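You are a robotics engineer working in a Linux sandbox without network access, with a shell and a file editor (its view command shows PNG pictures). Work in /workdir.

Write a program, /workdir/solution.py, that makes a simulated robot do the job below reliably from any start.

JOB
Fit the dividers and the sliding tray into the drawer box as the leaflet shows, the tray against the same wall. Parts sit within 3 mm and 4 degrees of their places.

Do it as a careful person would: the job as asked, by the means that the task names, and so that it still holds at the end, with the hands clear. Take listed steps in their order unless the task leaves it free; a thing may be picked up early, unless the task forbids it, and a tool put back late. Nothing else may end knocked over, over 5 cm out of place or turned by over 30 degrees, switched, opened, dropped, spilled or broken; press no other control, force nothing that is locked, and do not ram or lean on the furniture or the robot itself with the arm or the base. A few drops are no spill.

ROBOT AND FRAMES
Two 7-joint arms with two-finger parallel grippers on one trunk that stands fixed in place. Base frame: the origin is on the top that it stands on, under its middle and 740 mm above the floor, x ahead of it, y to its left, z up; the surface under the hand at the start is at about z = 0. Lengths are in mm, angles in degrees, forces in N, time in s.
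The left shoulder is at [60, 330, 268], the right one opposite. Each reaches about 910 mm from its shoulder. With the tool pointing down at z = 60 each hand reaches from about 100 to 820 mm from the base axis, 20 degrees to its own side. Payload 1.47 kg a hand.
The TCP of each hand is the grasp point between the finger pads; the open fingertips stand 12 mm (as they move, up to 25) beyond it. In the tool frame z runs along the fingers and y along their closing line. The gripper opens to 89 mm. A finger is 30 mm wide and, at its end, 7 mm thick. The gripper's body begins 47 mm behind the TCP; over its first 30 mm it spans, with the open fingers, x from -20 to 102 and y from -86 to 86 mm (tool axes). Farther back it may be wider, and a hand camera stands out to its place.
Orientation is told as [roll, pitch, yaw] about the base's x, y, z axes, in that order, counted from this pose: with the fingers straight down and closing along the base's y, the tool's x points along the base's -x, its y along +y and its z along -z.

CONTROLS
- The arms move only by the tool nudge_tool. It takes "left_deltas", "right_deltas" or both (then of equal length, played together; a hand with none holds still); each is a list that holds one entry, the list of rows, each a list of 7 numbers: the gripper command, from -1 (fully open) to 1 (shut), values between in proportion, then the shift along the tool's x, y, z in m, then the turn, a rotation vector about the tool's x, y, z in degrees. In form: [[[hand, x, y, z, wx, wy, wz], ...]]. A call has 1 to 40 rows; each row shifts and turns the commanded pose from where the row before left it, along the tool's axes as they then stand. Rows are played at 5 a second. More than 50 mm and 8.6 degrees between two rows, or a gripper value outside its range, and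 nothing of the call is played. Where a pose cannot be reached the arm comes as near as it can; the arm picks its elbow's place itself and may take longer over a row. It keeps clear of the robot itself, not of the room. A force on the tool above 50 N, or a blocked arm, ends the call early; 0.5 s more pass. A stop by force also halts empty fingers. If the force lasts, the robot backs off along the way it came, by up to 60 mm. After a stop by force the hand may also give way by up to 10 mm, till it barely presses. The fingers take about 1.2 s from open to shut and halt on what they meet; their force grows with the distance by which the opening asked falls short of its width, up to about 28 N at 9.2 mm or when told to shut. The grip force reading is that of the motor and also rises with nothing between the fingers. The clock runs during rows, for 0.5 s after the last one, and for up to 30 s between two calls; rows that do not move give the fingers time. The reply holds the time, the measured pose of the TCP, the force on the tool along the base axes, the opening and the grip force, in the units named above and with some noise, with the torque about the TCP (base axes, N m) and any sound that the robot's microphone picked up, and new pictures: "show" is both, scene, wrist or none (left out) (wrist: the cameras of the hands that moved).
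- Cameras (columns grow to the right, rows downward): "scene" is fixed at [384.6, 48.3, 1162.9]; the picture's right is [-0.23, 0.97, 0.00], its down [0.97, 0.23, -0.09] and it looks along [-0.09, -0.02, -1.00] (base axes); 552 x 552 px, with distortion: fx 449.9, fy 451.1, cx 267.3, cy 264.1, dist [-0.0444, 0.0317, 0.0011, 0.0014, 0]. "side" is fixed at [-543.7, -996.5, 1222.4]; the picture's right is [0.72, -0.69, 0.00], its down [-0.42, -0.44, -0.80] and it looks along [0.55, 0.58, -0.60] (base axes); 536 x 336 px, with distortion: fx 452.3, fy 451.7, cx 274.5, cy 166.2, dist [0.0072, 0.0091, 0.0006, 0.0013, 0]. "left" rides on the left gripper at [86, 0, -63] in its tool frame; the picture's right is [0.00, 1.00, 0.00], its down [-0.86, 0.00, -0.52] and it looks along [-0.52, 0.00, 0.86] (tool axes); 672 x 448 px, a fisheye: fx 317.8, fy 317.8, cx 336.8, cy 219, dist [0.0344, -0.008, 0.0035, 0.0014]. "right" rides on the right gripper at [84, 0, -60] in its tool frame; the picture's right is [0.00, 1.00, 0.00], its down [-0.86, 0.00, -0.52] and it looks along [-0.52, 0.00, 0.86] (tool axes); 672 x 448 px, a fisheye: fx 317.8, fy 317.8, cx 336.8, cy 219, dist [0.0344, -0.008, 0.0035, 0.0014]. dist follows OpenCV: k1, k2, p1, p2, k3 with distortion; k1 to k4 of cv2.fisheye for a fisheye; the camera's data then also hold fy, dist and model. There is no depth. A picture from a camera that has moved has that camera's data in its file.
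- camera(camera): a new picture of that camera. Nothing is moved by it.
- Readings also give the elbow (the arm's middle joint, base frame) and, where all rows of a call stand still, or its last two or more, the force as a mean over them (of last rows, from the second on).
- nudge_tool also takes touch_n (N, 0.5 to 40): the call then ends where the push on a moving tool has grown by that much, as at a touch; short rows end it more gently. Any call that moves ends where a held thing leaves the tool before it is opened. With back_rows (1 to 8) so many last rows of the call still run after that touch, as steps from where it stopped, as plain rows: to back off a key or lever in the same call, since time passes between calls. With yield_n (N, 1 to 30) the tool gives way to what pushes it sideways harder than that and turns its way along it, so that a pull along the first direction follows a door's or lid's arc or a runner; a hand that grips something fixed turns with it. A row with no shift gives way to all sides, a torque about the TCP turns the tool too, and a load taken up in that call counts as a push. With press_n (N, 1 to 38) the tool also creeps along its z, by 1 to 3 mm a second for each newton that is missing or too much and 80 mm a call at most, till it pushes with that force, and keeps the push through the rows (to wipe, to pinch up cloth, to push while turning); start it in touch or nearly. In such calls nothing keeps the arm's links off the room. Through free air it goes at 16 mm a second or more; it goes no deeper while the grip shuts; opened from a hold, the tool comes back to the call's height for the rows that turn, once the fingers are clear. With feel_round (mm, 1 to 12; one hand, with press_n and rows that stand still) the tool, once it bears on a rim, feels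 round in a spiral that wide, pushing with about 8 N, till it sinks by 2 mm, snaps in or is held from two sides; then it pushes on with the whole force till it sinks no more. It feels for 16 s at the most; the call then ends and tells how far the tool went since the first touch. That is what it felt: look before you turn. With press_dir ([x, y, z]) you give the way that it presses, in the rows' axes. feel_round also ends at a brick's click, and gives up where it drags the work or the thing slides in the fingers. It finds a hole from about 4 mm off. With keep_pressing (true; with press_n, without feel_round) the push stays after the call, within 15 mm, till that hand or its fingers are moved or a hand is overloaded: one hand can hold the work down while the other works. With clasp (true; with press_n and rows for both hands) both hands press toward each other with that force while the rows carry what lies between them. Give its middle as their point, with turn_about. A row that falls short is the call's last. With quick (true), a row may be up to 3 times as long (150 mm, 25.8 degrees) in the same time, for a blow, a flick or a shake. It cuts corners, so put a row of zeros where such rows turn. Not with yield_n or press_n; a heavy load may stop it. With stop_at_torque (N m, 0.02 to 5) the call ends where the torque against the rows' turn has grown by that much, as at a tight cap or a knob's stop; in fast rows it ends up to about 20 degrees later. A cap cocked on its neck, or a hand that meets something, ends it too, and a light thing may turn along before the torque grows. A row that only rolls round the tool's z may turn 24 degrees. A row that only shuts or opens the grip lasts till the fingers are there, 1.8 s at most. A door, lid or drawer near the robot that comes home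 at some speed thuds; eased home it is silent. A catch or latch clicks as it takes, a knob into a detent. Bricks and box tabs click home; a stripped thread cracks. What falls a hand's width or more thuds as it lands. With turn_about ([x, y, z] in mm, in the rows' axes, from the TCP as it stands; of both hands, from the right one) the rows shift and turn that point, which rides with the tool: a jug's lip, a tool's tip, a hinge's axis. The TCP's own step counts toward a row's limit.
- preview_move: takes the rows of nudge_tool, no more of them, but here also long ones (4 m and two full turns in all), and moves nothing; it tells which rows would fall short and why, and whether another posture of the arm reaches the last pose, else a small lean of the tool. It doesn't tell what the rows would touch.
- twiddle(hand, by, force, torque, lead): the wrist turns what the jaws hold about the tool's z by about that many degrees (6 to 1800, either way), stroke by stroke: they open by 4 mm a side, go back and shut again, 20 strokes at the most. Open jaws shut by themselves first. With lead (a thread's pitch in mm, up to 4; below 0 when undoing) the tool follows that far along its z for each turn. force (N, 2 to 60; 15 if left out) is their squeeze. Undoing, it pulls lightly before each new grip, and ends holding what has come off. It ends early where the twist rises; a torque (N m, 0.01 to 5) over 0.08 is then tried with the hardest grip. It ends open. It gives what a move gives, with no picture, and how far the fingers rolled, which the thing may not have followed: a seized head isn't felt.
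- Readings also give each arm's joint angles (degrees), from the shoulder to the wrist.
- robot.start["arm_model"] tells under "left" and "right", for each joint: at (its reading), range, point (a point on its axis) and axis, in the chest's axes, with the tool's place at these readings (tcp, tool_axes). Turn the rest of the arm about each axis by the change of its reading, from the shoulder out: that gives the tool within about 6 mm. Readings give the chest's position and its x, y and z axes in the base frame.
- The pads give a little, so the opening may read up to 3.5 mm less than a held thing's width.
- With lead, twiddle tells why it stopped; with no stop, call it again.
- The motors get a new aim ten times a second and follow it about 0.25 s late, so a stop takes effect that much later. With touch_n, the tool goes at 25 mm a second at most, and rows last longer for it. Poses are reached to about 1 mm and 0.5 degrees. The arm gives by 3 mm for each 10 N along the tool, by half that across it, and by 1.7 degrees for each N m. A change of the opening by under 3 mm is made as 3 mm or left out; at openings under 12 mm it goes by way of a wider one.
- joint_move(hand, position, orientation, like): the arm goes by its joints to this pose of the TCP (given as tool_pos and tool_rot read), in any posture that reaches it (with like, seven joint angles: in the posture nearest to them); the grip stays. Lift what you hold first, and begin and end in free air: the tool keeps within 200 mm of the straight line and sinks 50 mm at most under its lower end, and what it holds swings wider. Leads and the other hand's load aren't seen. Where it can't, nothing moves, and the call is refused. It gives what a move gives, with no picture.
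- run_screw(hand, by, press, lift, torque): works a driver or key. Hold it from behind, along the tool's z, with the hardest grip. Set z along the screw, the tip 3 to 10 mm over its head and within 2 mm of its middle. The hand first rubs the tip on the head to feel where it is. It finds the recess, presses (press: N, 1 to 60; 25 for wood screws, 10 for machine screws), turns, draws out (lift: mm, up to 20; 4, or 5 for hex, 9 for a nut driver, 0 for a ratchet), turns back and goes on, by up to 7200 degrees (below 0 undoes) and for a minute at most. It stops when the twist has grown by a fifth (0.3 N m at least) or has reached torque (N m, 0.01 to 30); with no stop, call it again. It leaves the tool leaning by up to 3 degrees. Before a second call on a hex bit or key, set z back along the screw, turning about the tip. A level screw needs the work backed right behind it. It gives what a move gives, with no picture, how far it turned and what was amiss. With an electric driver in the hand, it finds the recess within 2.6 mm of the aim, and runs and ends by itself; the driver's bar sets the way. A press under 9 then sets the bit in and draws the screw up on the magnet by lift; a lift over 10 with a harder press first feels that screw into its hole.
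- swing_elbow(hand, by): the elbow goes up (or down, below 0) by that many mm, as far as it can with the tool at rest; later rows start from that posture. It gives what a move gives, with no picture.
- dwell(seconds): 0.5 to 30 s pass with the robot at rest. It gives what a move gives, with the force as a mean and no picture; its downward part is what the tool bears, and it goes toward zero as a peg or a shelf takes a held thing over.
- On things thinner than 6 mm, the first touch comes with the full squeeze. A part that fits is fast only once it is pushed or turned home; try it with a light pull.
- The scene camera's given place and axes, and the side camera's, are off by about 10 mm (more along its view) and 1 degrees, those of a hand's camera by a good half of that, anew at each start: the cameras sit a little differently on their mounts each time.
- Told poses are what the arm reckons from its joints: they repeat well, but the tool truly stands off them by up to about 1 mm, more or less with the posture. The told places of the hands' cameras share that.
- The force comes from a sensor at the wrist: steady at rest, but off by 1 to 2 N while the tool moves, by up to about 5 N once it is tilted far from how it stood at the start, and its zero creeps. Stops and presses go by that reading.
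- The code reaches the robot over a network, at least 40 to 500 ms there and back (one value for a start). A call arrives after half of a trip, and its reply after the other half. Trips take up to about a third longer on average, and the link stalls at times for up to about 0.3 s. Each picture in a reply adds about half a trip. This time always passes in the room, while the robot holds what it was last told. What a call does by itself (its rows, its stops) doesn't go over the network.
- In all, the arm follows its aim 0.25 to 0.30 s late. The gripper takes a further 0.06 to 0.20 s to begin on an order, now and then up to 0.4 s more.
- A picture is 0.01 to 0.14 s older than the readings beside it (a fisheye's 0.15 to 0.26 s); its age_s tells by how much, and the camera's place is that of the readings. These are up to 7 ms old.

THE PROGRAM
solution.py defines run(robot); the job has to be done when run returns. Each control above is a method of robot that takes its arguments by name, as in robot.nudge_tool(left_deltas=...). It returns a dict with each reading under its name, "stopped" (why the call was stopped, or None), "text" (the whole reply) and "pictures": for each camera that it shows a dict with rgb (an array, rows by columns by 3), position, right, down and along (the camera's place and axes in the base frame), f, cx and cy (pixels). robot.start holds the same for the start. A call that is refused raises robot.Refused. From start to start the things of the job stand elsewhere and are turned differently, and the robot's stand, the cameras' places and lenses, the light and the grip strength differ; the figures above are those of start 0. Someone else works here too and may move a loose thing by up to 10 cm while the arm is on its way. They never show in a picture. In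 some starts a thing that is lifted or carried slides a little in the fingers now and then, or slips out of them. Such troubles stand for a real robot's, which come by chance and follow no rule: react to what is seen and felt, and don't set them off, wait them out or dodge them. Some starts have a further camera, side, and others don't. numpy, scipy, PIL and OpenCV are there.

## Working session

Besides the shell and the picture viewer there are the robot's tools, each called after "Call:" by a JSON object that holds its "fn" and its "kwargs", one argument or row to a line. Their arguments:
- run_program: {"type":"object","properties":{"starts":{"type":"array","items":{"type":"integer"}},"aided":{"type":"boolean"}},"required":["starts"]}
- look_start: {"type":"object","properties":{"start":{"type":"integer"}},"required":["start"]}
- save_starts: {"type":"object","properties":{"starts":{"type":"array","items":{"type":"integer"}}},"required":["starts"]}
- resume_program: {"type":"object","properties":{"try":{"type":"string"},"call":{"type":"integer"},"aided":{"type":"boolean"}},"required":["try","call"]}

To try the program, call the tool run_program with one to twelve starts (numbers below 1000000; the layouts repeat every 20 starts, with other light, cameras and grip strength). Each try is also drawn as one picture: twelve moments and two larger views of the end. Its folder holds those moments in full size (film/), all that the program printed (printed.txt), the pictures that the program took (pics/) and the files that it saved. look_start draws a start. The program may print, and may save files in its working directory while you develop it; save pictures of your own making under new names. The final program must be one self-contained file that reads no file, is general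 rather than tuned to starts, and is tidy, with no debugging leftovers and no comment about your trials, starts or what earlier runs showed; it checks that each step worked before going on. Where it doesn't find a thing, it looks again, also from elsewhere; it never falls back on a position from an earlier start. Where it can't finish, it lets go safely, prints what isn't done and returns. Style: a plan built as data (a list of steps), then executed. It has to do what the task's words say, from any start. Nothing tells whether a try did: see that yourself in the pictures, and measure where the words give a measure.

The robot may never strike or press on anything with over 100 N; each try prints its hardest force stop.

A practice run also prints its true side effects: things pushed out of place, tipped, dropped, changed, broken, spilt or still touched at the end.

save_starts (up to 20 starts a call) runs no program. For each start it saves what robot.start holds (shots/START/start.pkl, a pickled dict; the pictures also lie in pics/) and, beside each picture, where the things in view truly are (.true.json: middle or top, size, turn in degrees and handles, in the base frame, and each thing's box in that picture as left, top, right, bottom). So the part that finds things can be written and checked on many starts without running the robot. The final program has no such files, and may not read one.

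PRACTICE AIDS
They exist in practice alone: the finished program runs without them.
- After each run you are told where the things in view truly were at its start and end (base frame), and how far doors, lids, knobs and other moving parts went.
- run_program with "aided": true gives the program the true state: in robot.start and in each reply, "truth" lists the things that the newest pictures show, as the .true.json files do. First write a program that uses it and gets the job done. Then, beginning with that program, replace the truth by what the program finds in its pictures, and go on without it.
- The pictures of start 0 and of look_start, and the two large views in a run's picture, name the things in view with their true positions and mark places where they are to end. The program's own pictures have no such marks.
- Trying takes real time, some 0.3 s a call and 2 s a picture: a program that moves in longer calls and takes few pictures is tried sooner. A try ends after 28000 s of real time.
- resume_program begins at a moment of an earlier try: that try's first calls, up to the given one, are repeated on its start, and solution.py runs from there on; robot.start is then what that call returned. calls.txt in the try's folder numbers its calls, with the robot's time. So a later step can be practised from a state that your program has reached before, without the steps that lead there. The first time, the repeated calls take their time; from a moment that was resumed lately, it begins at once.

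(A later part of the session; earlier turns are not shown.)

```bash
cd /workdir && cat src/e_grips.py src/f_arm.py
```

```text
# ---------------------------------------------------------------- grips on parts in any attitude

KNUCKLES = 32.0
# side: where the part is taken; hold: the part's pose in the hand; spare: how much less deep will do
Grip = namedtuple("Grip", "side hand hold thickness opening spare plain")


def hand_shape(gap):
    """Points on the surface of a hand with this opening."""
    half, tip, knuckle = gap / 2, -fingertip(gap), 56 + 0.3 * gap
    corners = np.array([(half, 18), (half, tip), (half + 9, tip), (half + 17, -8), (half + 22, 18),
                        (half + 22, KNUCKLES), (knuckle, KNUCKLES), (knuckle, 77)])
    profile = np.concatenate([np.linspace(a, b, int(np.linalg.norm(b - a) / 5) + 2)[1:] for a, b in zip(corners, corners[1:])])
    points = [(x * (20 if z > 20 else 15), s * y, z) for y, z in profile for s in (1, -1) for x in np.linspace(-1, 1, 5)]
    points += product(range(-104, 21, 8), range(-32, 33, 8), [46])
    points += [(48 * np.cos(a), 48 * np.sin(a), z) for a in np.arange(0, 6.2, 0.25) for z in (77, 120, 180, 250)]
    return np.array(points)


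def has_room(hands, gap, world):
    shape = hand_shape(gap)
    return all(clearance(to_base(hand, shape), world).min() > 0.8 for hand in hands)


def way_in(hand):
    """The poses that a hand passes on its way to a grip, last first."""
    start = compose(hand, pose_of(z=45))
    return [hand, compose(hand, pose_of(z=20)), start, start + pose_of(z=30), start + pose_of(z=70)]


def top_grip(part, along, wall, depth, yaw):
    """The hand's pose on a part's top edge, or on the top of one of the tray's side walls."""
    return pose_of(along, wall * (TRAY.width - TRAY_SIDE) / 2 * (part is TRAY), fingertip(0) - depth, yaw=yaw)


def second_grip(part, hold):
    """Where the other hand can take a part that is held by its edges or upside down, if anywhere."""
    first = inverse(hold)
    forward = np.sign(axes(first[3:])[0, 0])
    for way, distance in ((forward, 58), (-forward, 145)):
        if abs(first[0] + way * distance) < part.length / 2 - 3:
            return top_grip(part, first[0] + way * distance, np.sign(first[1]), 20, 90 + 90 * way)


def grips(part, pose, depth):
    """Ways to take a part, the plainest first; depth is how deep the top is best taken."""
    sides = [("top", 0, top_grip(part, 0, wall, fingertip(0), 0), (depth, 15, 9)) for wall in ((1, -1) if part is TRAY else (0,))]
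    sides += [("edges", 2, pose_of(0, s * part.width / 2, -part.height / 2, -90 * s), (13, 5)) for s in (1, -1)]
    sides += [("bottom", 3, pose_of(z=-part.height, roll=180), (18, 9))] * (part is not TRAY)
    ways = []
    for side, cost, frame, depths in sides:
        thickness = part.height if side == "edges" else TRAY_SIDE if part is TRAY else part.width
        tilts = (0, -20, 20), ((0, -25, 25, -50, 50) if side == "top" else (0, -14, 14))
        for along, deep, yaw, roll, pitch in product(np.linspace(-0.5, 0.5, 17) * part.length, depths, (0, 180), *tilts):
            ways.append((cost + abs(along) / 60 + (depths[0] - deep) / 15 + abs(roll) / 12 + abs(pitch) / 15,
                         side, frame, thickness, along, min(deep, depths[0]), yaw, roll, pitch))
    for _, side, frame, thickness, along, deep, yaw, roll, pitch in sorted(ways, key=lambda way: way[0]):
        pads, back = compose(frame, pose_of(along, 0, 4 - deep, pitch=pitch, yaw=yaw)), pose_of(z=fingertip(thickness) - 4)
        hand, hold = compose(pose, compose(compose(pads, pose_of(roll=roll)), back)), inverse(compose(pads, back))
        if lean(hand) < 52 and (side == "top" or second_grip(part, hold) is not None):
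            plain = side == "top" and along == roll == pitch == 0 and lean(pose) < 3 and hold[1] < 1
            for opening in (thickness + 16, thickness + 8):
                yield Grip(side, hand, hold, thickness, opening, deep - (3 if side == "edges" else 7), plain)


def presses(part, pose):
    """Poses of the shut fingers on top of a part's middle, the plainest first."""
    section = to_base(pose, block(part)[6])
    spot = at_height(pose_of(*section[section[:, 2] > section[:, 2].max() - 4].mean(0), yaw=pose[5]), section[:, 2].max())
    return [compose(compose(spot, pose_of(y=aside, pitch=pitch, yaw=yaw)), pose_of(z=fingertip(0)))
            for pitch, aside, yaw in product((0, 15, -15), (0, 10, -10), (90, 270, 0, 180))]


def slides(part, pose, world):
    """The free ways to slide a part across its length and then along it, the shortest first: two shifts each."""
    body, ways = to_base(pose, block(part, -2.0)), product((0, 15, -15, 28, -28, 55, -55, 80, -80), (0, 40, -40, 70, -70))
    for across, along in sorted(ways, key=lambda way: np.abs(way).sum())[1:]:
        corner, end = to_base(pose_of(yaw=pose[5]), [(0, across, 0), (along, across, 0)])
        passed = np.concatenate([np.linspace(0, corner, 20), np.linspace(corner, end, 20)])
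        inside = (clearance(body + passed[:, None, None], world) < 0).sum((1, 2))
        if inside.max() == inside[0]:
            yield pose_of(*corner), pose_of(*end)

# ---------------------------------------------------------------- arms

FULL_GAP = 88.8
TOOL_AXES = np.array([-1.0, 1.0, -1.0])


class Trouble(Exception):
    """An attempt went wrong; the step may be tried again."""


class Dropped(Trouble):
    pass


class Arm:
    """One arm: where it is, where it is aimed, what it holds, and how its camera sits."""

    def __init__(self, robot, name, side):
        self.robot, self.name, self.side = robot, name, side
        self.mount, self.eye, self.pale_hue = np.zeros(6), None, None
        self.shoulder = np.add(robot.start["chest position"], robot.start["arm_model"][name]["point"][0])
        self.grip, self.hold = -1.0, None
        self.aim = pose_of(yaw=self.untwisted(robot.start[f"{name}_tool_pos"]) + side * robot.start[f"{name}_joint angles"][6])
        self.read(robot.start)
        self.aim = self.pose.copy()

    def read(self, reply):
        self.reply = reply
        self.pose = pose_of(*reply[f"{self.name}_tool_pos"], *reply[f"{self.name}_tool_rot"])
        self.pose[5] = self.aim[5] + fold(self.pose[5] - self.aim[5])
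        self.gap = reply[f"{self.name}_finger_gap"]
        self.force, self.torque = (np.array(reply[f"{self.name}_{key}"], float) for key in ("force", "torque"))

    def untwisted(self, place):
        """The hand's yaw at a place with the last joint at about its middle."""
        return 180 + np.degrees(np.arctan2(*(place[:3] - self.shoulder)[1::-1]))

    def twist(self, pose):
        return fold(pose[5] - self.untwisted(pose))

    def reaches(self, pose):
        return 200 < np.linalg.norm(to_base(pose, 247 * UP) - self.shoulder) < 680 and abs(self.twist(pose)) < 155

    def easiest(self, poses):
        return min(poses, key=lambda pose: abs(fold(pose[5] - 180 + 30 * self.side)))

    def rows_to(self, goal, stride, via):
        way = goal - self.aim
        count = int(np.ceil(max(1, np.linalg.norm(way[:3]) / stride, np.abs(way[3:]).sum() / 8)))
        poses = [self.aim, *via, *(self.aim + way * (i + 1) / count for i in range(count))]
        steps = [relative(a, b) for a, b in zip(poses, poses[1:])]
        turns = Rotation.from_euler("xyz", [step[3:] for step in steps], degrees=True).as_rotvec(degrees=True)
        return [[self.grip, *(step[:3] * TOOL_AXES / 1000).tolist(), *(vector * TOOL_AXES).tolist()]
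                for step, vector in zip(steps, turns)]

    def move(self, goal, stride=40.0, rest=1, touch=None, look=False, via=()):
        """Go straight to a pose. With touch (N) stop at a contact and tell whether there was one."""
        goal = pose_of(*goal[:5], self.untwisted(goal) + self.twist(goal))
        rows = self.rows_to(goal, stride, via) + [[self.grip] + [0.0] * 6] * rest
        options, stop = {"touch_n": touch} if touch else {}, None
        while rows and not stop:
            batch, rows = rows[:40], rows[40:]
            reply = self.robot.nudge_tool(**{f"{self.name}_deltas": [batch]}, **options,
                                          show="wrist" if look and not rows else "none")
            stop = reply["stopped"]
        self.aim = goal
        self.read(reply)
        log_move(self, goal, stop)  #dev
        miss = self.pose - goal
        self.aim = goal + miss * (1.0 if stop or np.abs(miss).max() > 6 else 0.5)  # the robot's own aim creeps
        touched = bool(stop and touch) and "measured" not in stop
        if self.hold is not None and (self.gap < 2.5 or "left the tool" in (stop or "")):
            self.hold = None
            raise Dropped("the part slipped out of the fingers")
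        if stop and not touched:
            raise Trouble(f"the {self.name} hand was stopped")
        return touched

    def shift(self, z, **options):
        return self.move(self.aim + pose_of(z=z), **options)

    def settle(self, goal, along, across, lever=100.0, rounds=2):
        """Come down on a pose until it is met, sideways also as far out as lever, and tell whether it is
        in reach. The joints stick in small steps, so each new approach starts from higher up."""
        for again in range(rounds):
            if again:
                self.shift(12, rest=0)
            self.move(goal)
            miss = relative(self.pose, goal)
            if abs(miss[0]) <= along and abs(miss[1]) + lever * abs(np.radians(miss[5])) <= across:
                break
        return np.abs(miss).max() < 3

    def stir(self, along, across):
        """Go round in a shrinking spiral, so that a lightly pressed part finds its way between edges."""
        spiral = np.interp(np.arange(16), (0, 8, 15), (1, 1, 0.25)) * np.exp(1j * np.pi / 4 * np.arange(16))
        self.move(self.aim, rest=3, via=[compose(self.aim, pose_of(z.real * along, z.imag * across)) for z in spiral])

    def jaws(self, gap, **options):
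        self.grip = float(np.clip(1 - 2 * gap / FULL_GAP, -1, 1))
        self.move(self.aim, rest=2, **options)

    def release(self, gap):
        self.hold = None
        self.jaws(gap)

    def travel(self, goal, height, stride=40.0, **options):
        """Rise to a height, cross at it, and come down on the goal."""
        height = max(height, goal[2])
        if self.aim[2] < height - 1:
            self.move(at_height(self.aim, height), stride=stride, rest=0)
        if goal[2] < height - 1:
            self.move(at_height(goal, height), stride=stride, rest=0)
        self.move(goal, stride=stride, **options)

    def view(self):
        return View(self.reply["pictures"][self.name], self.mount, self.pose, self.gap)

    def look_from(self, goal, height, **options):
        self.travel(goal, height, rest=2, look=True, **options)
        return self.view()

    def park(self):
        aside = pose_of(330, 460 * self.side, 300, yaw=180)
        if np.abs(self.aim - aside).max() > 5:
            self.travel(aside, 300)
```

```bash
cd /workdir && cat src/g_job.py src/z_dev.py
```

```text
# ---------------------------------------------------------------- the job

RIM = BOARD_TOP + BOX_HEIGHT
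CLEAR, HIGH = RIM + 90.0, RIM + 160.0
ASIDE = 490.0


def convincing(found, side=0.7, end=0.45):
    return found.side >= side and found.end >= end


class Job:
    def __init__(self, robot):
        self.left, self.right = Arm(robot, "left", 1), Arm(robot, "right", -1)
        self.hosts, self.busy, self.done = {}, self.left, []
        self.standing = []  # the parts last seen standing beside the box, with their poses
        self.stray = None  # where the present step's part was last, once it has left its stand

    # -- what is where

    def other(self, arm):
        return self.right if arm is self.left else self.left

    def above_box(self, x, y, z, yaw=180.0):
        return compose(self.hosts["box"], pose_of(x, y, z, yaw=yaw))

    def in_box(self, pose):
        return np.all(np.abs(to_local(self.hosts["box"], pose[:3])[:2]) < (BOX_DEPTH / 2, BOX_WIDTH / 2))

    def seat(self, step):
        """The pose of a step's part when it is home."""
        floor = BOX_HEIGHT - BOX_FLOOR if step.host == "box" else TRAY.height - TRAY_FLOOR
        height = step.part.height + (LONG.height if step.part is TRAY else 0)
        return compose(self.hosts[step.host], pose_of(*step.place[:2], height - floor, yaw=step.place[2]))

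    def world(self):
        """All that is known to be there, as bricks."""
        things = [(part, self.above_box(*place, yaw=0)) for part, place in FIXTURES] + self.standing
        things += [(step.part, self.hosts["tray"] if step.part is TRAY else self.seat(step)) for step in self.done]
        return [brick for part, pose in things for brick in bricks(part, pose)]

    # -- looking

    def use(self, arm):
        """Make room for an arm, and correct its camera's mount before its first work."""
        self.other(arm).park()
        self.busy = arm
        if "box" not in self.hosts:
            self.find_box(arm)
        if arm.eye is None:
            self.calibrate(arm)

    def find_box(self, arm):
        for x, y, z in ((440, 0, 320), (440, 130, 320), (440, -130, 320), (360, 0, 360), (500, 0, 360)):
            view = arm.look_from(pose_of(x, y, z, yaw=180), z)
            found = locate([view], BOX_RIM, pose_of(x - 50, y, RIM), (140, 260), np.arange(-30, 31, 2),
                           (10, 10, 8, 1, 1, 2), np.arange(-24, 25, 6), cell=2.5, blur=2.5)[0]
            log("box seen", found)  #dev
            if convincing(found, 0.65, 0.65):
                self.hosts["box"] = pose_of(*found.pose[:2], RIM, yaw=found.pose[5])
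                return
        raise Trouble("the drawer box was not found")

    def calibrate(self, arm):
        side, views, sightings = arm.side, [], []
        for x, y, z, yaw in ((45, -60, 130, 180), (45, 60, 130, 180), (45, 0, 55, 180), (0, -65 * side, 55, 180 - 90 * side),
                             (-35, -65 * side, 130, 180 - 90 * side), (0, 65 * side, 110, 180 + 90 * side)):
            z = max(z, 95 * (self.stray is not None))
            view = arm.look_from(self.above_box(x, y, z, yaw), RIM + z)
            found = locate([view], BOX_RIM, self.hosts["box"], (32, 32), self.hosts["box"][5] + np.arange(-3, 4),
                           (10, 10, 8, 1, 1, 2), np.arange(-24, 25, 6), cell=2.0, blur=2.0)[0]
            log("sighting", found)  #dev
            if convincing(found, 0.6, 0.6):
                views.append(view)
                sightings.append(found.pose)
        found = fit(views, BOX_RIM, self.hosts["box"], (15, 15, 0.3, 0, 0, 5), (30, 5, 3, 2), sightings) if len(views) > 3 else None
        log("calibrated", found, arm.mount)  #dev
        if not found or not convincing(found, 0.7, 0.7):
            arm.mount[:] = 0
            del self.hosts["box"]
            raise Trouble("the box's rim was not seen well enough")
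        self.hosts["box"] = at_height(found.pose, RIM)
        arm.eye, arm.pale_hue = to_local(arm.pose, view.place()), hue(views, BOX_RIM, found.pose)

    def sight_host(self, name, views):
        """Bring the pose of the box or of the tray in it up to date."""
        outline, pose = (BOX_RIM if name == "box" else TRAY_INSIDE), self.hosts[name]
        doubt = (6, 6, 1.5, 0, 0, 3)
        found = fit(views, outline, pose, doubt, (6, 4, 2))
        if not convincing(found, 0.55, 0.55):
            found = locate(views, outline, pose, (100, 100), pose[5] + np.arange(-20, 21), doubt, count=3)[0]
        log("host", name, found, found.pose - pose)  #dev
        if not convincing(found, 0.55, 0.55):
            raise Trouble(f"the {name} is not where it was")
        self.hosts[name] = at_height(found.pose, pose[2])

    def standing_parts(self, arm, views, part):
        """The poses of the parts of a kind that stand upright on the board, the handiest first."""
        outline, poses = OUTLINES[part], []
        centre = at_height(self.above_box(0, 310 * arm.side, 0), BOARD_TOP + part.height)
        for found in locate(views, outline, centre, (130, 170), self.hosts["box"][5] + np.arange(-30, 31),
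                            (6, 6, 6, 0, 0, 3), count=3 if part is TRAY else 8):
            right_wood = part is TRAY or (hue(views, outline, found.pose) / arm.pale_hue > 0.86) == (part is not CROSS)
            twin = any(abs(y) < 4 and abs(x) < part.length for x, y, _ in (to_local(pose, found.pose[:3]) for pose in poses))
            log("   ", part.name, found, right_wood, twin)  #dev
            if convincing(found, 0.85, 0.2) and right_wood and not twin and not self.in_box(found.pose) \
                    and abs(found.pose[2] - centre[2]) < 4:
                poses.append(at_height(found.pose, centre[2]))
        return sorted(poses, key=lambda pose: (-self.grip_depth(part, pose), abs(pose[1] - self.hosts["box"][1])))

    def find_standing(self, step):
        """The pose of a step's part on the board, if the busy arm finds it there."""
        part = step.part
        arm, kinds = (self.left, (LONG, CROSS)) if part in (LONG, CROSS) else (self.right, (TRAY, SHORT))
        wanted = sum(later.part is part and later.action == "install" for later in PLAN[len(self.done):])
        self.use(arm)
        for x in (60, 0) if self.stray is None else (60,):
            views = [arm.look_from(self.above_box(x, y * arm.side, 170), RIM + 170) for y in (240, 360)]
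            poses = self.standing_parts(arm, views, part)
            if len(poses) >= (1 if self.stray is None else wanted):
                self.standing = [(part, pose) for pose in poses[1:]]
                self.standing += [(kinds[1], pose) for pose in self.standing_parts(arm, views, kinds[1])] if part is kinds[0] else []
                return poses[0]

    def survey(self, centre, height):
        """Charts from all round a place, made with the arm that is there or else with the nearer one."""
        self.use(self.busy if centre[1] * self.busy.side > -130 else self.other(self.busy))
        arm, x, spread = self.busy, np.clip(centre[0], 300, 400), 0.3 * height
        arm.grip = -1.0
        views = [arm.look_from(pose_of(x + dx, centre[1] + dy, height, yaw=yaw), height) for dx, dy, yaw in (
            (-40, -spread / 2, 90), (-10, 0, 180), (65, -spread, 180), (65, spread, 180), (30, spread / 2, 270))]
        return [Chart(view, centre, self.world()) for view in views]

    def find_stray(self, step):
        """The pose of a part that is out of its stand, near where it was last or else anywhere; None if
        it has come to rest in its place."""
        part, places = step.part, [self.above_box(0, y, 0) for y in (0, 230, -230, ASIDE - 40, 40 - ASIDE)]
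        if self.stray is not None:
            places = [self.stray] + sorted(places, key=lambda place: abs(place[1] - self.stray[1]))
        for place in places:
            height = HIGH
            for enough in (0.4, 0.57):
                charts = self.survey(place, height)
                if stands_at(charts, part, self.seat(step)):
                    log("SEATED")  #dev
                    return None
                score, pose = find_loose(charts, part, self.world())
                log_loose(self, part, score, pose, enough)  #dev
                if score < enough:
                    break
                place, height = middle_of(part, pose), max(to_base(pose, block(part))[..., 2].max() + 110, CLEAR)
            else:
                return pose
        raise Trouble(f"no {part.name} was found")

    # -- picking

    def grip_depth(self, part, *tops):
        """How deep the fingers can take a part without the knuckles meeting the box at any of these poses."""
        depth = 24.0 if part is TRAY else 22.0
        for pose in tops if part is not TRAY else ():
            sideways = np.abs(to_local(self.hosts["box"], to_base(pose, [(0, y, 0) for y in range(-66, 67, 3)]))[:, :2])
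            into_wall = (sideways - (BOX_DEPTH / 2, BOX_WIDTH / 2)).max(1)
            if np.any((into_wall > 0) & (into_wall < BOX_WALL)):
                depth = min(depth, pose[2] + fingertip(0) + KNUCKLES - RIM)
        return depth

    def pick(self, arm, step, pose):
        """Take a part from its stand."""
        part, pose = step.part, pose_of(*pose[:5], 180 + fold(pose[5], 180))
        line = top_grip(part, 0, 1, fingertip(0), 0)
        thickness = TRAY_SIDE if part is TRAY else part.width
        depth = self.grip_depth(part, pose, self.seat(step))
        arm.grip = 1 - 2 * (thickness + (14 if depth > 15 else 8)) / FULL_GAP
        view = arm.look_from(compose(pose, line + pose_of(8 - part.length / 2 - arm.eye[0], -arm.eye[1], 55)), CLEAR)
        found = fit([view], OUTLINES[part], pose, (6, 6, 1.5 if part is TRAY else 0, 0, 0, 3))
        log("close", found, found.pose - pose)  #dev
        if not convincing(found, 0.7, 0.3):
            raise Trouble(f"the {part.name} is no longer where it was")
        pose = at_height(found.pose, pose[2])
        above = compose(pose, line + pose_of(z=fingertip(thickness) + 7))
        if not arm.settle(above, 1.5, 1.0) or arm.shift(above[2] - 7 - depth - arm.pose[2], stride=5, touch=4):
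            raise Trouble(f"the fingers did not get down round the {part.name}")
        arm.jaws(0, look=True)
        held = fit([arm.view()], OUTLINES[part], pose, (0, 4, 0, 0, 0, 2))
        log("held", held, held.pose - pose, relative(arm.pose, held.pose))  #dev
        if abs(arm.gap - thickness) > 2 or held.side < 0.5:
            arm.release(arm.gap + 10)
            raise Trouble(f"the grip on the {part.name} is not right")
        arm.hold = relative(arm.pose, held.pose)
        arm.shift(25, stride=8, rest=0)

    def choose_grip(self, step, pose, failed):
        """A grip that has room on a part at this pose, and is not like one that failed."""
        part, world = step.part, self.world()
        pose = self.busy.easiest(compose(pose, pose_of(yaw=yaw)) for yaw in (0, 180))
        for grip in grips(part, pose, self.grip_depth(part, self.seat(step))):
            if any(np.linalg.norm(grip.hand[:3] - hand[:3]) < 20 for hand in failed):
                continue
            if self.busy.reaches(grip.hand) and has_room(way_in(grip.hand), grip.opening, world + bricks(part, pose)):
                return grip

    def take(self, arm, grip):
        """Close on a part by a grip, and tell whether it is held."""
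        start, advance = way_in(grip.hand)[2], fingertip(grip.thickness) - fingertip(grip.opening)
        arm.grip = 1 - 2 * grip.opening / FULL_GAP
        arm.travel(start + pose_of(z=40), HIGH, rest=0)
        if arm.move(start, stride=8, touch=5) or not arm.settle(start, 1.0, 1.0):
            return False
        if arm.move(grip.hand, stride=4, touch=3.5):
            arm.move(compose(arm.aim, pose_of(z=advance + 1)))
        if to_local(grip.hand, arm.pose[:3])[2] < grip.spare:
            arm.jaws(0)
            log("taken", grip.side, relative(grip.hand, arm.pose), arm.gap)  #dev
            if abs(arm.gap - grip.thickness + 1) < 3:
                x, _, z = to_local(grip.hand, arm.pose[:3])
                arm.hold = grip.hold - pose_of(x, 0, z)
                if not arm.shift(50, stride=5, touch=9):
                    return True
            arm.release(grip.opening)
        arm.move(compose(arm.aim, pose_of(z=45)), stride=10, rest=0)
        return False

    def hand_over(self, giver, part):
        """Pass a part that is held by its edges or upside down to the other hand, which takes its top."""
        taker, second = self.other(giver), second_grip(part, giver.hold)

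        def hands(meeting):
            return compose(meeting, inverse(giver.hold)), compose(meeting, second)

        def ease(meeting):
            return min(axes(hand[3:])[:, 2] @ (0, arm.side, 0.7) for arm, hand in zip((giver, taker), hands(meeting)))

        giving, taking = hands(max((pose_of(360, 0, 330, roll, 0, yaw) for roll in (-90, -45, 45, 90) for yaw in (0, 180)), key=ease))
        giver.travel(giving, giving[2], stride=30)
        taking = compose(compose(giver.pose, giver.hold), second)
        taker.grip = 1 - 2 * 30 / FULL_GAP
        taker.travel(compose(taking, pose_of(z=130)), taking[2], rest=0)
        taker.move(compose(taking, pose_of(z=35)), stride=20)
        met = taker.move(taking, stride=5, touch=5)
        taker.jaws(0)
        log("handed", relative(taking, taker.pose), met, taker.gap)  #dev
        held = 3.5 < taker.gap < 10
        if held:
            taker.hold, self.busy = inverse(second), taker
        leaving = giver if held else taker
        leaving.release(leaving.gap + 20)
        leaving.move(compose(leaving.aim, pose_of(z=110)), stride=20, rest=0)
        leaving.park()
        if not held:
            raise Trouble(f"the other hand did not get the {part.name}")

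    def set_down(self, arm, part):
        """Put the held part on the bare table beside the board, pressing it level, and let go."""
        roll = 90 * np.round(np.arctan2(*axes(arm.hold[3:])[2, 1:]) / np.pi * 2)
        lying = pose_of(z=(part.width / 2 if abs(roll) == 90 else part.height * (roll == 0)) - RIM, roll=roll)
        hands = [compose(compose(self.above_box(x, (ASIDE + part.width / 4) * arm.side, 0, yaw), lying), inverse(arm.hold))
                 for x in (-25, -60) for yaw in (0, 180)]
        hand = max(hands, key=lambda hand: has_room([hand + pose_of(z=10)], 6, self.world()) - abs(arm.twist(hand)) / 200)
        self.other(arm).park()
        arm.travel(hand + pose_of(z=70), HIGH, stride=30, rest=0)
        for touch in (7, 3):
            arm.move(hand - pose_of(z=30), stride=5, touch=touch)
            log("set down", arm.pose - hand)  #dev
        arm.shift(2.5)
        arm.release(arm.gap + 14)
        self.stray = arm.pose.copy()
        arm.move(compose(arm.aim, pose_of(z=40)), stride=10, rest=0)

    def drag(self, arm, step, pose):
        """Press on a part that lies too close to other things for a grip, and slide it to where there is room."""
        world = self.world()
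        hands = [hand for hand in presses(step.part, pose) if arm.reaches(hand) and has_room(way_in(hand), 0, world)]
        for shifts in slides(step.part, pose, world):
            hand = next((hand for hand in hands if arm.reaches(hand + shifts[1])
                         and has_room(np.linspace(hand, hand + shifts[0], 5), 0, world)
                         and has_room(np.linspace(hand + shifts[0], hand + shifts[1], 5), 0, world)), None)
            if hand is not None and self.choose_grip(step, pose + shifts[1], []):
                break
        else:
            raise Trouble(f"there is no room to get hold of the {step.part.name}")
        log("DRAG", hand, shifts)  #dev
        arm.grip = 1.0
        arm.travel(hand + pose_of(z=70), HIGH, rest=0)
        if not arm.move(hand + pose_of(z=10), stride=8, touch=5) and arm.shift(-30, stride=3, touch=4):
            pressing, sway = arm.aim - pose_of(z=1.5), pose_of(*to_base(pose_of(yaw=pose[5]), (6, 0, 0)))
            shuffle = [pressing + shifts[0] * i / 12 + sway * (-1) ** i for i in range(12)]  # rides over seams
            if not arm.move(pressing + shifts[0], stride=100, via=shuffle, touch=12):
                arm.move(pressing + shifts[1], stride=5, touch=12)
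        self.stray = arm.pose.copy()

    def recover(self, step):
        """Get a plain hold on a part that is out of its stand; one that lies awry is first stood on the
        table. Tell whether it is held, rather than found at its place."""
        part, failed = step.part, []
        for _ in range(ATTEMPTS):
            pose = self.find_stray(step)
            if pose is None:
                return False
            self.stray, grip = pose, self.choose_grip(step, pose, failed)
            log("grip", grip)  #dev
            if grip is None:
                self.drag(self.busy, step, pose)
                failed = []
            elif not self.take(self.busy, grip):
                failed.append(grip.hand)
            elif grip.plain:
                return True
            else:
                if grip.side != "top":
                    self.hand_over(self.busy, part)
                self.set_down(self.busy, part)
                failed = []
        raise Trouble(f"the {part.name} could not be got hold of")

    # -- fitting

    def hand_for(self, arm, step, bottom):
        """The hand's pose that has the held part over its place, with its lower edge at a height."""
        seat = at_height(self.seat(step), bottom + step.part.height)
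        return arm.easiest(compose(seat + pose_of(yaw=yaw), inverse(arm.hold)) for yaw in (0, 180))

    def look_ahead(self, arm, step):
        """Carry the held part over its place and see from there how its host stands."""
        hand = self.hand_for(arm, step, RIM + 30)
        over_wall = compose(hand, pose_of(9 - step.part.length / 2 - arm.eye[0]))
        view = arm.look_from(over_wall, over_wall[2], stride=30)
        self.sight_host(step.host, [view.hide(step.part, compose(arm.pose, arm.hold))])

    def bears(self, arm, part, idle):
        """Whether the held part rests on something, rather than rubs, going by the wrist's readings."""
        force, torque = (np.array([arm.force, arm.torque]) - idle) @ axes(arm.pose[3:])
        torque -= np.cross(to_base(arm.hold, -part.height * UP) / 1000, force)
        rubbing = np.hypot(*force[:2])
        log("probe", force, torque)  #dev
        return force[2] > 0.9 + 0.5 * rubbing or abs(torque[1]) > 0.11 + rubbing * part.length / 4500

    def enter(self, arm, step):
        """Let the held part down past the rim in small steps; where it bears on the rim, rub it in."""
        part = step.part
        for _ in range(OFFERS):
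            self.look_ahead(arm, step)
            goal = self.hand_for(arm, step, self.hosts[step.host][2])
            goal[:3] -= axes(self.hosts["box"][3:])[:, 1] * 5 * (part is TRAY)
            if not arm.settle(goal + pose_of(z=18), 0.7, 0.9, part.length / 2, rounds=3):
                raise Trouble(f"the place of the {part.name} is out of reach")
            log("offer", relative(goal + pose_of(z=18), arm.pose))  #dev
            idle, rim, calm = np.array([arm.force, arm.torque]), goal[2], 0
            arm.move(goal + pose_of(z=0.5), stride=4, rest=0, touch=part.touch)
            goal[2] = arm.aim[2]
            while calm < 3 or goal[2] > rim - 11:
                goal[2] -= 1.6 if calm < 2 or goal[2] > rim - 5 else 4
                arm.move(goal, rest=3)
                calm += 1
                for across in (2.2, 3.4):
                    if self.bears(arm, part, idle):
                        log("STIR", across, arm.pose[2] - rim)  #dev
                        arm.stir(part.stir, across)
                        goal, calm = at_height(arm.aim, goal[2]), 0
                if not calm and (self.bears(arm, part, idle) or goal[2] < rim - 17):
                    log("SNAG", part.name, step.place)  #dev
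                    break
            else:
                return
            if goal[2] < rim - 5:
                break
        raise Trouble(f"the {part.name} would not go in")

    def sink(self, arm, step):
        """Lower the held part till it stands, pushing harder only where it stops on the way."""
        home, pushes = self.seat(step)[2] - arm.hold[2], [4, 6, 9, 12]
        for _ in range(12):
            before = arm.pose[2]
            arm.move(at_height(arm.aim, home - 3), stride=4, touch=pushes[0])
            log("sunk", arm.pose[2] - home)  #dev
            if arm.pose[2] > before - 1.5:
                pushes.pop(0)
            if arm.pose[2] < home + 1.5 or not pushes:
                break
            if arm.pose[2] > home + 19:
                arm.shift(-1.6, rest=0)
                arm.stir(2.0, 2.0)
        if arm.pose[2] > home + 19:
            raise Trouble(f"the {step.part.name} does not go down")

    def slide_tray(self, arm, tray):
        """With a hold on the tray, which stands at this pose, square it and bring it up to the wall."""
        seat, grip = at_height(self.seat(TRAY_STEP), tray[2]), relative(tray, arm.pose)
        seat[5] = tray[5] + fold(seat[5] - tray[5], 180)
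        wall = pose_of(*axes(self.hosts["box"][3:])[:, 1])
        goal = at_height(compose(seat, grip), arm.aim[2] + 1)
        met = arm.move(goal - 1.5 * wall, stride=2, touch=3) or arm.move(goal + 5 * wall, stride=1, touch=3)
        log("slid", arm.pose - goal, met)  #dev

    def lay_in(self, arm, step):
        """Bring the held part down to its place and let go of it."""
        self.enter(arm, step)
        self.sink(arm, step)
        held = compose(arm.pose, arm.hold)
        if step.part is TRAY:
            self.slide_tray(arm, held)
            arm.shift(-3, stride=1, touch=3)
        elif step.part is SHORT:
            across = pose_of(*step.place[:2], yaw=step.place[2])
            across[5] += 180 * (abs(fold(held[5] - self.seat(step)[5])) > 90)
            self.slide_tray(arm, compose(held, inverse(across)))
        arm.release(20 if step.part is TRAY else 14)

    def press_home(self, arm, step):
        """Press on a divider's top with the shut fingers, and feel that it is there and down."""
        home = self.seat(step)[2] + fingertip(0)
        if np.linalg.norm((arm.aim - self.seat(step))[:2]) > 10 or arm.aim[2] > home + 40:
            arm.travel(arm.easiest(self.seat(step) + pose_of(z=45, yaw=yaw) for yaw in (0, 180)), CLEAR)
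        arm.move(at_height(arm.aim, max(arm.aim[2] + 28, home + 8)), rest=0)
        arm.jaws(0)
        if arm.gap > 2.5:
            arm.release(14)
            return False
        touched = arm.move(at_height(arm.aim, home - 6), stride=3, touch=4 if step.part is SHORT else 7)
        log("pressed", arm.pose[2] - home, touched)  #dev
        return touched and abs(arm.pose[2] - home) < 2.5

    def tray_miss(self, arm):
        """Look from two places how far the tray is from where it belongs."""
        views = [arm.look_from(self.above_box(45, y, 105), RIM + 105) for y in (40, 130)]
        self.sight_host("box", views)
        self.hosts["tray"] = self.seat(TRAY_STEP)
        self.sight_host("tray", views)
        miss = relative(self.seat(TRAY_STEP), self.hosts["tray"])
        log("TRAY", miss)  #dev
        return np.hypot(*miss[:2]) + abs(miss[5])

    # -- the plan's actions

    def install(self, step):
        pose = self.find_standing(step)
        if pose is not None:
            self.pick(self.busy, step, pose)
        if pose is not None or self.recover(step):
            self.lay_in(self.busy, step)
        self.stray = self.seat(step)
        if not (self.tray_miss(self.busy) < 20 if step.part is TRAY else self.press_home(self.busy, step)):
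            log("BAD", step.part.name, step.place)  #dev
            raise Trouble(f"the {step.part.name} is not down in its place")

    def align(self, step):
        """Make sure that the tray stands against its wall; if not, slide it there by its middle divider."""
        arm = self.busy
        if self.tray_miss(arm) < 1.8:
            return
        grip = compose(self.hosts["tray"], top_grip(SHORT, 0, 0, 15, 180 - 90 * arm.side))
        arm.grip = 1 - 2 * 20 / FULL_GAP
        arm.travel(grip + pose_of(z=25), CLEAR)
        if arm.shift(-25, stride=5, touch=4):
            raise Trouble("the fingers landed on something at the tray")
        arm.jaws(0)
        self.slide_tray(arm, self.hosts["tray"])
        arm.release(16)
        if self.tray_miss(arm) > 1.8:
            raise Trouble("the tray is not yet against its wall")

    def attempt(self, action, step):
        """Run an action, and tell whether it went through."""
        try:
            action(step)
            return True
        except Trouble as trouble:
            print(f"{step.part.name}: {trouble}")
            log("TROUBLE", str(trouble))  #dev
            if isinstance(trouble, Dropped):
                self.stray = self.busy.pose.copy()
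            return False

    def free_hand(self, step):
        if self.busy.hold is not None:
            self.set_down(self.busy, step.part)

    def do(self, step):
        for _ in range(ATTEMPTS):
            if self.busy.hold is None and self.attempt(getattr(self, step.action), step):
                self.done.append(step)
                self.stray = None
                return True
            self.attempt(self.free_hand, step)
        return False


def run(robot):
    job = Job(robot)
    for number, step in enumerate(PLAN):
        log("=== step", number, step)  #dev
        if not job.do(step):
            print("Not done:", ", ".join(later.part.name for later in PLAN[number:]))
            break
    job.busy.park()
    log_end(job)  #dev


np.set_printoptions(precision=2, suppress=True, linewidth=200)
_LOG = open("log.txt", "w")
_BRIEF = []
def _fmt(a):
    if isinstance(a, Fit): return "%s %.2f %.2f" % (a.pose, a.side, a.end)
    if isinstance(a, float): return "%.2f" % a
    return str(a)
def log(*a, sep=" "):
    print(*map(_fmt, a), sep=sep, file=_LOG, flush=True)
    if a[0] in ("BAD",): _BRIEF.append(" ".join(map(_fmt, a)))
def log_move(arm, goal, stop):
    heard = [l for l in arm.reply["text"].split("\n") if "heard" in l]
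    pics = "PIC" if arm.reply.get("pictures") else ""
    if arm.reply.get("pictures") and arm.hold is not None:
        for t in arm.reply.get("truth", []):
            if "divider" in t["name"] or "tray" in t["name"] or "box" in t["name"]:
                if np.linalg.norm(np.array(t["centre"])[:2] - arm.pose[:2]) < 70 and t["centre"][2] > 105:
                    log("TRUE held", t["name"], to_local(arm.pose, t["centre"]), "hold", arm.hold, t["yaw"], t["tilt"])
                elif "box" in t["name"] or "sliding" in t["name"]:
                    log("TRUE host", t["name"], t["centre"], t["yaw"])
    log("  .", arm.name[0], goal, "err", arm.pose - goal, "f", arm.force, arm.torque, "gap", arm.gap, "t", arm.reply["clock"], pics, (stop or "")[:90], *heard)
def log_loose(job, part, score, pose, enough):
    T = [t for t in job.busy.reply.get("truth", []) if t["name"] == part.name]
    word = "LOOSE" if enough > 0.5 else "loose"
    if pose is not None and T:
        m = middle_of(part, pose); t = min(T, key=lambda t: np.linalg.norm(m - t["centre"]))
        log(word, float(score), pose, "lean", lean(pose), "err", m - t["centre"], t["yaw"], t["tilt"])
    elif pose is not None: log(word, float(score), pose, "lean", lean(pose))
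    else: log(word, float(score), pose)
def log_end(job):
    print("\n".join(_BRIEF)); print("clock", job.busy.reply["clock"])
class Butterfingers:
    """Practice only: lets go of the held part after so many rows."""
    def __init__(self, robot):
        self.robot, self.start, self.Refused, self.fuse = robot, robot.start, robot.Refused, None
        self.rng = np.random.default_rng(int(robot.start["pictures"]["scene"]["rgb"].astype(np.int64).sum()) + SALT)
    def __getattr__(self, name):
        return getattr(self.robot, name)
    def nudge_tool(self, **kw):
        key = [k for k in kw if k.endswith("deltas")][0]
        rows = kw[key][0]
        if self.fuse is None or self.fuse >= len(rows) or rows[0][0] < 0.99:
            if self.fuse is not None and rows[0][0] > 0.99: self.fuse -= len(rows)
            return self.robot.nudge_tool(**kw)
        rows = [list(r) for r in rows[:self.fuse + 4]]
        for r in rows[self.fuse:]: r[0] = 0.65
        self.fuse = None
        self.robot.nudge_tool(**{key: [rows + [[0.65] + [0.0] * 6] * 2]})
        reply = self.robot.nudge_tool(**{key: [[[1.0] + [0.0] * 6] * 2]})
        reply["stopped"] = "left the tool (practice)"
        return reply
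SALT = 0
```

```bash
cd /workdir && cat sv.py f7.py f8.py summ.py exp.py ex/e22.py ex/e23.py; ls runs | tail -30
```

```text
"""surveys out of a run's log"""
import re,glob,numpy as np,lib
exec(''.join(open(f).read() for f in sorted(glob.glob('/workdir/src/[a-g]_*.py'))))
np.set_printoptions(precision=2,suppress=True,linewidth=200)
def vecs(l): return [np.array(v.split(),float) for v in re.findall(r'\[([-\d. e+]*)\]',l)]
def surveys(d):
    pics=[p for p in sorted(glob.glob(d+'/pics/*.png')) if '/000_' not in p]; k=0; last=[]; mount={}; hosts={}; arm=None
    for l in open(d+'/log.txt'):
        w=l.split()
        if l.startswith('  .'):
            arm=w[1]
            if ' PIC' in l:
                v=vecs(l); last.append((pics[k],v[0]+v[1],float(w[w.index('gap')+1]),arm)); k+=1
        elif l.startswith('=== step'): step=int(w[2])
        elif l.startswith('calibrated'): v=vecs(l); hosts['box']=v[0]; mount[arm]=v[1]
        elif l.startswith('host'): hosts[w[1]]=vecs(l)[0]
        elif w and w[0].lower()=='loose':
            yield dict(name=d.split('start')[1],step=step,hosts=dict(hosts),line=l,pics=last[-5:],mount=mount[arm])
def views_of(s): return [View(lib.load(p),s['mount'],h,g) for p,h,g,_ in s['pics']]
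def job_of(s):
    j=Job.__new__(Job); j.hosts=s['hosts']; j.done=PLAN[:s['step']]; j.standing=[]; j.stray=None; return j
from sv import *
import sys
from multiprocessing import Pool
cv2.setNumThreads(1)
def work(s):
    j=job_of(s); step=PLAN[s['step']]; seat=j.seat(step); world=j.world()
    c=np.mean([h[:2] for _,h,_,_ in s['pics']],0)
    if abs(c[1]-seat[1])>150: return
    charts=[Chart(v,np.array([*c,50.]),world) for v in views_of(s)]; solid=Solid(step.part)
    r=[backing(charts,solid,[axes(seat[3:])],[seat[:3]],b) for b in (1.0,1.5)]
    print(s['name'],s['step'],'%.2f %.2f | %.2f %.2f'%(r[0][0][0],r[0][1][0],r[1][0][0],r[1][1][0]),'wood %.2f'%woodenness(charts,step.part,seat),'dy %.0f'%(c[1]-seat[1]),s['line'][:50].strip(),flush=True)
if __name__=='__main__':
    S=[]
    for d in sorted(glob.glob('runs/01[67]_start*')):
        ss=list(surveys(d))
        S+=[s for st in range(11) for s in [t for t in ss if t['step']==st][:3]]
    with Pool(2) as p: p.map(work,S,1)
from sv import *
import time,json,pickle
st=pickle.load(open('shots/0/start.pkl','rb'))
class R: start=st
def test(by,pose,part,others,n):
    j=Job(R); j.hosts['box']=pose_of(381,by,104); j.done=PLAN[:n]; j.standing=[(p,pose_of(371,by+y,57)) for p,y in others]
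    step=PLAN[n]; t=time.time(); g=j.choose_grip(step,pose,[]); print('by',by,'grip',g and (g.side,g.hand),'%.1fs'%(time.time()-t))
    if g: return
    class Stop(Exception): pass
    def lg(*a): print('   ',*a,'%.1fs'%(time.time()-t)); raise Stop
    import sv; sv.log=lg
    try: j.drag(j.left,step,pose)
    except Stop: pass
    except Trouble as e: print('   ',e,'%.1fs'%(time.time()-t))
def at(part,x,y,z,roll,yaw=0): return compose(pose_of(x,y,z,roll,0,yaw),pose_of(z=part.height/2))
C=CROSS
for by in (-76,24,124):
    test(by,at(C,375,by+178,29,90),C,[(C,233),(C,305),(C,341)],2)
    test(by,at(C,375,by+178,29,90),C,[],5)
    test(by,at(C,375,by+162,35,10),C,[],5)
    test(by,at(LONG,371,by+269,29,90),LONG,[(C,197),(C,233),(C,305),(C,341),(LONG,377)],0)
    test(by,at(LONG,445,by+380,29,90),LONG,[(C,197),(C,233),(C,305),(C,341)],1)
import sys,re,glob
for d in sorted(glob.glob(f'runs/{sys.argv[1]}_start*')):
    out=d.split('start')[1]+' '
    for l in open(d+'/log.txt'):
        w=l.split()
        if l.startswith('=== step'): out+=f' |{w[2]}:'
        elif l.startswith('SNAG'): out+='S'
        elif l.startswith('sunk'): out+='v%.0f'%float(w[1])
        elif l.startswith('pressed'): out+=' p%.0f'%float(w[1])
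        elif l.startswith('TROUBLE'): out+=' T(%s)'%' '.join(w[-3:])
        elif l.startswith('TRAY'): out+=' tray'+','.join(re.findall(r'\[(.*?)\]',l)[0].split()[:2])
        elif l.startswith('loose'): out+=' l%s'%w[1]
        elif l.startswith('LOOSE'): out+=' L%s'%w[1]+('(%.0f)'%float(w[w.index('lean')+1]) if 'lean' in w else '')
        elif l.startswith('taken'): out+=' '+w[1]
        elif l.startswith('grip None'): out+=' NOGRIP'
        elif l.startswith('handed'): out+=' HO'
        elif l.startswith('DRAG') or l.startswith('SEATED'): out+=' '+w[0]
        elif l.startswith('set down') and not out.endswith('sd'): out+=' sd'
        elif l.startswith('STIR'): out+='o' if float(w[1])<3 else 'O'
    print(re.sub(r'(v-?\d+){2,}(v-?\d+)',lambda m:'v..'+m.group(2)[1:],out)[:900])
import sys,glob
src=''.join(open(f).read() for f in sorted(glob.glob('/workdir/src/*.py')))
open('/workdir/solution.py','w').write(src+open(sys.argv[1]).read())
def run(robot):
    robot = Butterfingers(robot); rng = robot.rng
    job = Job(robot); mode = rng.integers(*MODES)
    near, far = (4, 14), (14, 34)
    script = [[(0, near), (1, far)],
              [(0, far), (1, near)],
              [(0, None), (1, None), (2, near), (3, far), (4, None), (5, near)],
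              [(i, None) for i in range(6)] + [(6, (8, 26)), (7, (8, 30)), (8, (20, 45)), (9, (6, 20)), (10, None)]][mode]
    print("mode", mode)
    pick = job.pick
    for i, fuse in script:
        step = PLAN[i]; log("=== step", i, step); todo = [fuse]
        def armed(*a):
            pick(*a); f = todo.pop() if todo else None; robot.fuse = int(rng.integers(*f)) - 4 if f else None
        job.pick = armed
        for _ in range(3):
            if job.busy.hold is None and job.attempt(getattr(job, step.action), step):
                job.done.append(step); job.stray = None
                break
            job.attempt(job.free_hand, step)
        else:
            print("FAILED", i); break
        robot.fuse = None
    job.busy.park(); log_end(job)
MODES = (3, 4)
ATTEMPTS = 4
def run(robot):
    job = Job(robot); job.done = PLAN[:N]; job.stray = job.left.pose.copy()
    by = BY
    job.standing = [(CROSS, pose_of(371, by + y, 57)) for y in (233, 305, 341)]
    log("=== step", N, PLAN[N])
    print(job.do(PLAN[N]))
    job.busy.park(); log_end(job)
N, BY = 2, -76
016_start148
016_start149
016_start150
016_start151
016_start152
016_start153
017_start154
017_start155
017_start156
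017_start157
017_start158
017_start159
017_start160
017_start161
017_start162
017_start163
018_start157
019_start157
020_start157
021_start157
022_start164
022_start165
022_start166
022_start167
022_start168
022_start169
022_start170
022_start171
022_start172
022_start173
```

```bash
cd /workdir && python3 summ.py 022; sed -i "s#runs/01\[67\]_start\*#runs/022_start*#; s#for st in range(11) for s in \[t for t in ss if t\['step'\]==st\]\[:3\]#for st in range(7,11) for s in [t for t in ss if t['step']==st][:2]#" f7.py && time python3 f7.py
```

```text
164  |0:oov..-0 p-0 |1:ov..-0 p-0 |2:v21v-0 p-0 |3:v..5 p-0 |4:ov..4 p-1 |5:v0 p-0 |6: T(of the fingers) l0.69 L0.67(10) top sd l0.72 L0.76(1) topv0 tray-0.4,-0.32 |7: T(of the fingers) T(hand was stopped) l0.78 L0.87(92) NOGRIP DRAG l0.84 L0.87(92) NOGRIP DRAG l0.84 L0.87(92) NOGRIP DRAG l0.83 L0.86(88) NOGRIP DRAG l0.85 L0.86(92) NOGRIP DRAG l0.85 L0.87(88) NOGRIP DRAG l0.85 L0.87(88) edges T(of the fingers)
165  |0:ov0 p-0 |1:oov..4 p-0 |2:v21v0 p0 |3:v..0 p-0 |4:v0 p-0 |5:v..5 p0 |6: T(of the fingers) l0.74 L0.77(10) top sd l0.83 L0.82(0) topv0 tray-0.44,0.11 |7: T(of the fingers) l0.71 L0.63(87) NOGRIP T(the tray divider) l0.64 L0.63(86) NOGRIP T(the tray divider)
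166  |0:ov..0 p-1 |1:oov..-0 p-1 |2:v21v-0 p-1 |3:v0 p-1 |4:ov-0 p-1 |5:v0 p-1 |6: T(of the fingers) l0.73 L0.76(9) top sd l0.72 L0.78(0) topv1 T(where it was) l0.69 SEATED tray-0.15,-0.39 |7: T(of the fingers) l0.49 L0.74(1) topv0 p-0 |8: T(of the fingers) SEATED p-1 |9: T(of the fingers) l0.76 L0.80(0) topv-1 p-1 |10: tray0.43,-0.13
167  |0:oOov..0 p-1 |1:ov..0 p-1 |2:v..0 p-1 |3:ov..-0 p-1 |4:v..0 p-1 |5:ov..-0 p-1 |6: T(of the fingers) l0.69 L0.74(0) topv1 tray-0.82,-0.16 |7: T(of the fingers) l0.76 L0.75(90) edges HO sd l0.58 L0.66(0) topv-0 p-1 |8: T(of the fingers) l0.47 L0.47(8) l0.51 L0.52(27) l0.42 L0.44(7) l0.52 L0.55(1) l0.42 L0.42(6) l0.54 L0.55(1) T(divider was found) l0.47 L0.52(7) l0.51 L0.52(1) l0.45 L0.43(8) l0.55 L0.50(1) l0.44 L0.53(6) l0.53 L0.55(1) T(divider was found)
168  |0:v0 p-1 |1:v0 p-1 |2:v0 p-1 |3:v47v1 p-1 |4:v42v0 p-1 |5:v0 p-1 |6: T(of the fingers) l0.79 L0.81(11) top sd l0.77 L0.83(0) topv0 tray-0.04,0. |7: T(of the fingers) l0.67 L0.62(23) top sd l0.60 L0.61(0) topv-1 p-1 |8: T(of the fingers) SEATED p-1 |9: T(of the fingers)ov-0 p-1 |10: tray0.7,-0.02
169  |0:ov0 p-1 |1:ov-0 p-1 |2:v20v-0 p-1 |3:v0 p-1 |4:v..0 p-1 |5:v-0 p-1 |6: T(of the fingers) l0.73 L0.75(10) top sd l0.77 L0.81(0) topv0 tray-0.37,-0.16 |7: T(of the fingers) l0.43 L0.43(6) l0.46 L0.44(4) l0.44 L0.42(11) l0.53 L0.45(6) l0.42 L0.51(9) l0.49 L0.51(0) T(divider was found) l0.44 L0.43(8) l0.53 L0.46(31) l0.46 L0.40(83) l0.51 L0.46(1) l0.38 l0.54 L0.48(7) T(divider was found)
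170  |0:v..5 p-1 |1:ov-0 p-1 |2:v-0 p-1 |3: T(of the fingers)v20v0 p-1 |4: T(of the fingers) l0.48 L0.42(174) l0.47 L0.46(5) l0.53 L0.54(0) l0.43 L0.45(4) l0.44 L0.72(1) NOGRIP T(the cross divider) l0.54 L0.56(0) l0.60 L0.60(0) NOGRIP T(the cross divider)
171  |0:ov..-0 p-1 |1:v21v0 p-1 |2:v21v-0 p-1 |3:v0 p-1 |4:v20v-0 p-1 |5:v21v-0 p-1 |6: T(of the fingers) l0.77 L0.76(11) top sd l0.74 L0.81(1) topv0 tray0.52,-0.16 |7: T(of the fingers) l0.77 L0.86(91) NOGRIP DRAG l0.85 L0.88(90) NOGRIP DRAG l0.85 L0.86(89) NOGRIP DRAG T(hand was stopped) l0.84 L0.86(89) NOGRIP DRAG l0.85 L0.87(89) NOGRIP DRAG l0.85 L0.87(90) NOGRIP DRAG l0.83 L0.88(91) edges HO sd l0.56 L0.65(0) topoov1 p-1 |8: T(of the fingers) SEATED p-1 |9: T(of the fingers) l0.61 L0.64(86) edges HO sd l0.59 L0.67(1) topov0 p-1 |10: tray0.72,-0.14
172  |0:v24v-0 p-0 |1:v..0 p-0 |2:v20v-0 p-0 |3:v1 p-0 |4:v-0 p-0 |5:ov..0 p-0 |6: T(where it was) T(of the fingers) l0.77 L0.76(10) top sd l0.71 L0.81(0) topv0 tray0.42,0.02 |7: T(of the fingers) l0.39 l0.44 L0.51(5) l0.54 L0.42(5) l0.52 L0.47(2) l0.48 L0.46(6) l0.46 L0.47(3) T(divider was found) l0.35 l0.44 L0.46(3) l0.51 L0.51(5) l0.54 L0.42(2) l0.42 L0.51(5) l0.49 L0.44(3) T(divider was found)
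173  |0:ov-0 p-0 |1:ov..0 p-0 |2:v21v0 p-0 |3:v0 p-0 |4:v..0 p-0 |5:v..0 p0 |6: T(of the fingers) l0.66 L0.69(10) top sd l0.75 L0.77(0) topv-0 tray0.27,-0.04 |7: T(of the fingers) l0.64 L0.66(27) top sd l0.53 L0.51(1) l0.48 L0.56(1) l0.52 L0.52(2) l0.46 L0.50(6) l0.45 L0.52(5) l0.37 T(divider was found) l0.47 L0.59(1) topv-1 p-1 |8: T(of the fingers) SEATED p-1 |9: T(of the fingers) l0.75 L0.71(87) edges HO sd l0.45 L0.43(2) l0.33 l0.42 L0.62(2) topoov-1 p-1 |10: tray-0.01,-0.07
166 7 0.00 0.00 | 0.01 0.00 wood 0.84 dy -55 loose 0.49 [ 344.2    -7.13   95.57   -0.73    1.5
165 7 0.01 0.00 | 0.01 0.00 wood 0.83 dy -141 loose 0.71 [371.24 -54.79  51.36 -84.76 -35.61 173
166 7 0.04 0.00 | 0.06 0.00 wood 0.85 dy -118 LOOSE 0.74 [ 344.27   -6.73   95.26    0.34    0.3
167 7 0.02 0.00 | 0.03 0.00 wood 0.86 dy -97 loose 0.76 [ 332.44   -9.93   68.14   90.31   -0.3
168 7 0.01 0.00 | 0.01 0.00 wood 0.83 dy -50 loose 0.67 [319.65 -19.24  91.68  10.02 -20.58  65
168 7 0.00 0.00 | 0.00 0.00 wood 0.78 dy -127 LOOSE 0.62 [ 319.69  -19.45   91.91   -9.37   21.1
167 8 0.33 0.00 | 0.44 0.00 wood 0.85 dy 1 loose 0.47 [472.27 -33.72  73.43  83.38   0.39  -0
169 7 0.38 0.00 | 0.51 0.00 wood 0.89 dy 1 loose 0.43 [325.82 115.15 103.52 -85.85   2.31 -90
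169 7 0.39 0.00 | 0.52 0.00 wood 0.90 dy 4 LOOSE 0.43 [322.57 102.33 100.36   5.53  -0.35  90
171 9 0.00 0.00 | 0.00 0.00 wood 0.78 dy -102 loose 0.61 [403.76 -45.9   56.12  86.87  44.6   82
172 7 0.02 0.00 | 0.03 0.00 wood 0.85 dy -49 loose 0.39 [ 296.25 -134.8    70.15   89.62    0.4
172 7 0.03 0.00 | 0.04 0.00 wood 0.84 dy -88 loose 0.44 [527.53  28.17  94.32   0.41   0.36 -89
173 7 0.00 0.00 | 0.00 0.00 wood 0.76 dy -50 loose 0.64 [321.39 -21.33  90.44  11.64 -24.47  61
173 7 0.00 0.00 | 0.01 0.00 wood 0.78 dy -127 LOOSE 0.66 [ 322.24  -20.92   90.57  -13.04   24.3
173 9 0.00 0.00 | 0.00 0.00 wood 0.62 dy -77 loose 0.75 [ 419.58  -53.41   67.27   93.82   -0.9
real	0m22.794s
user	0m42.847s
sys	0m0.811s
```

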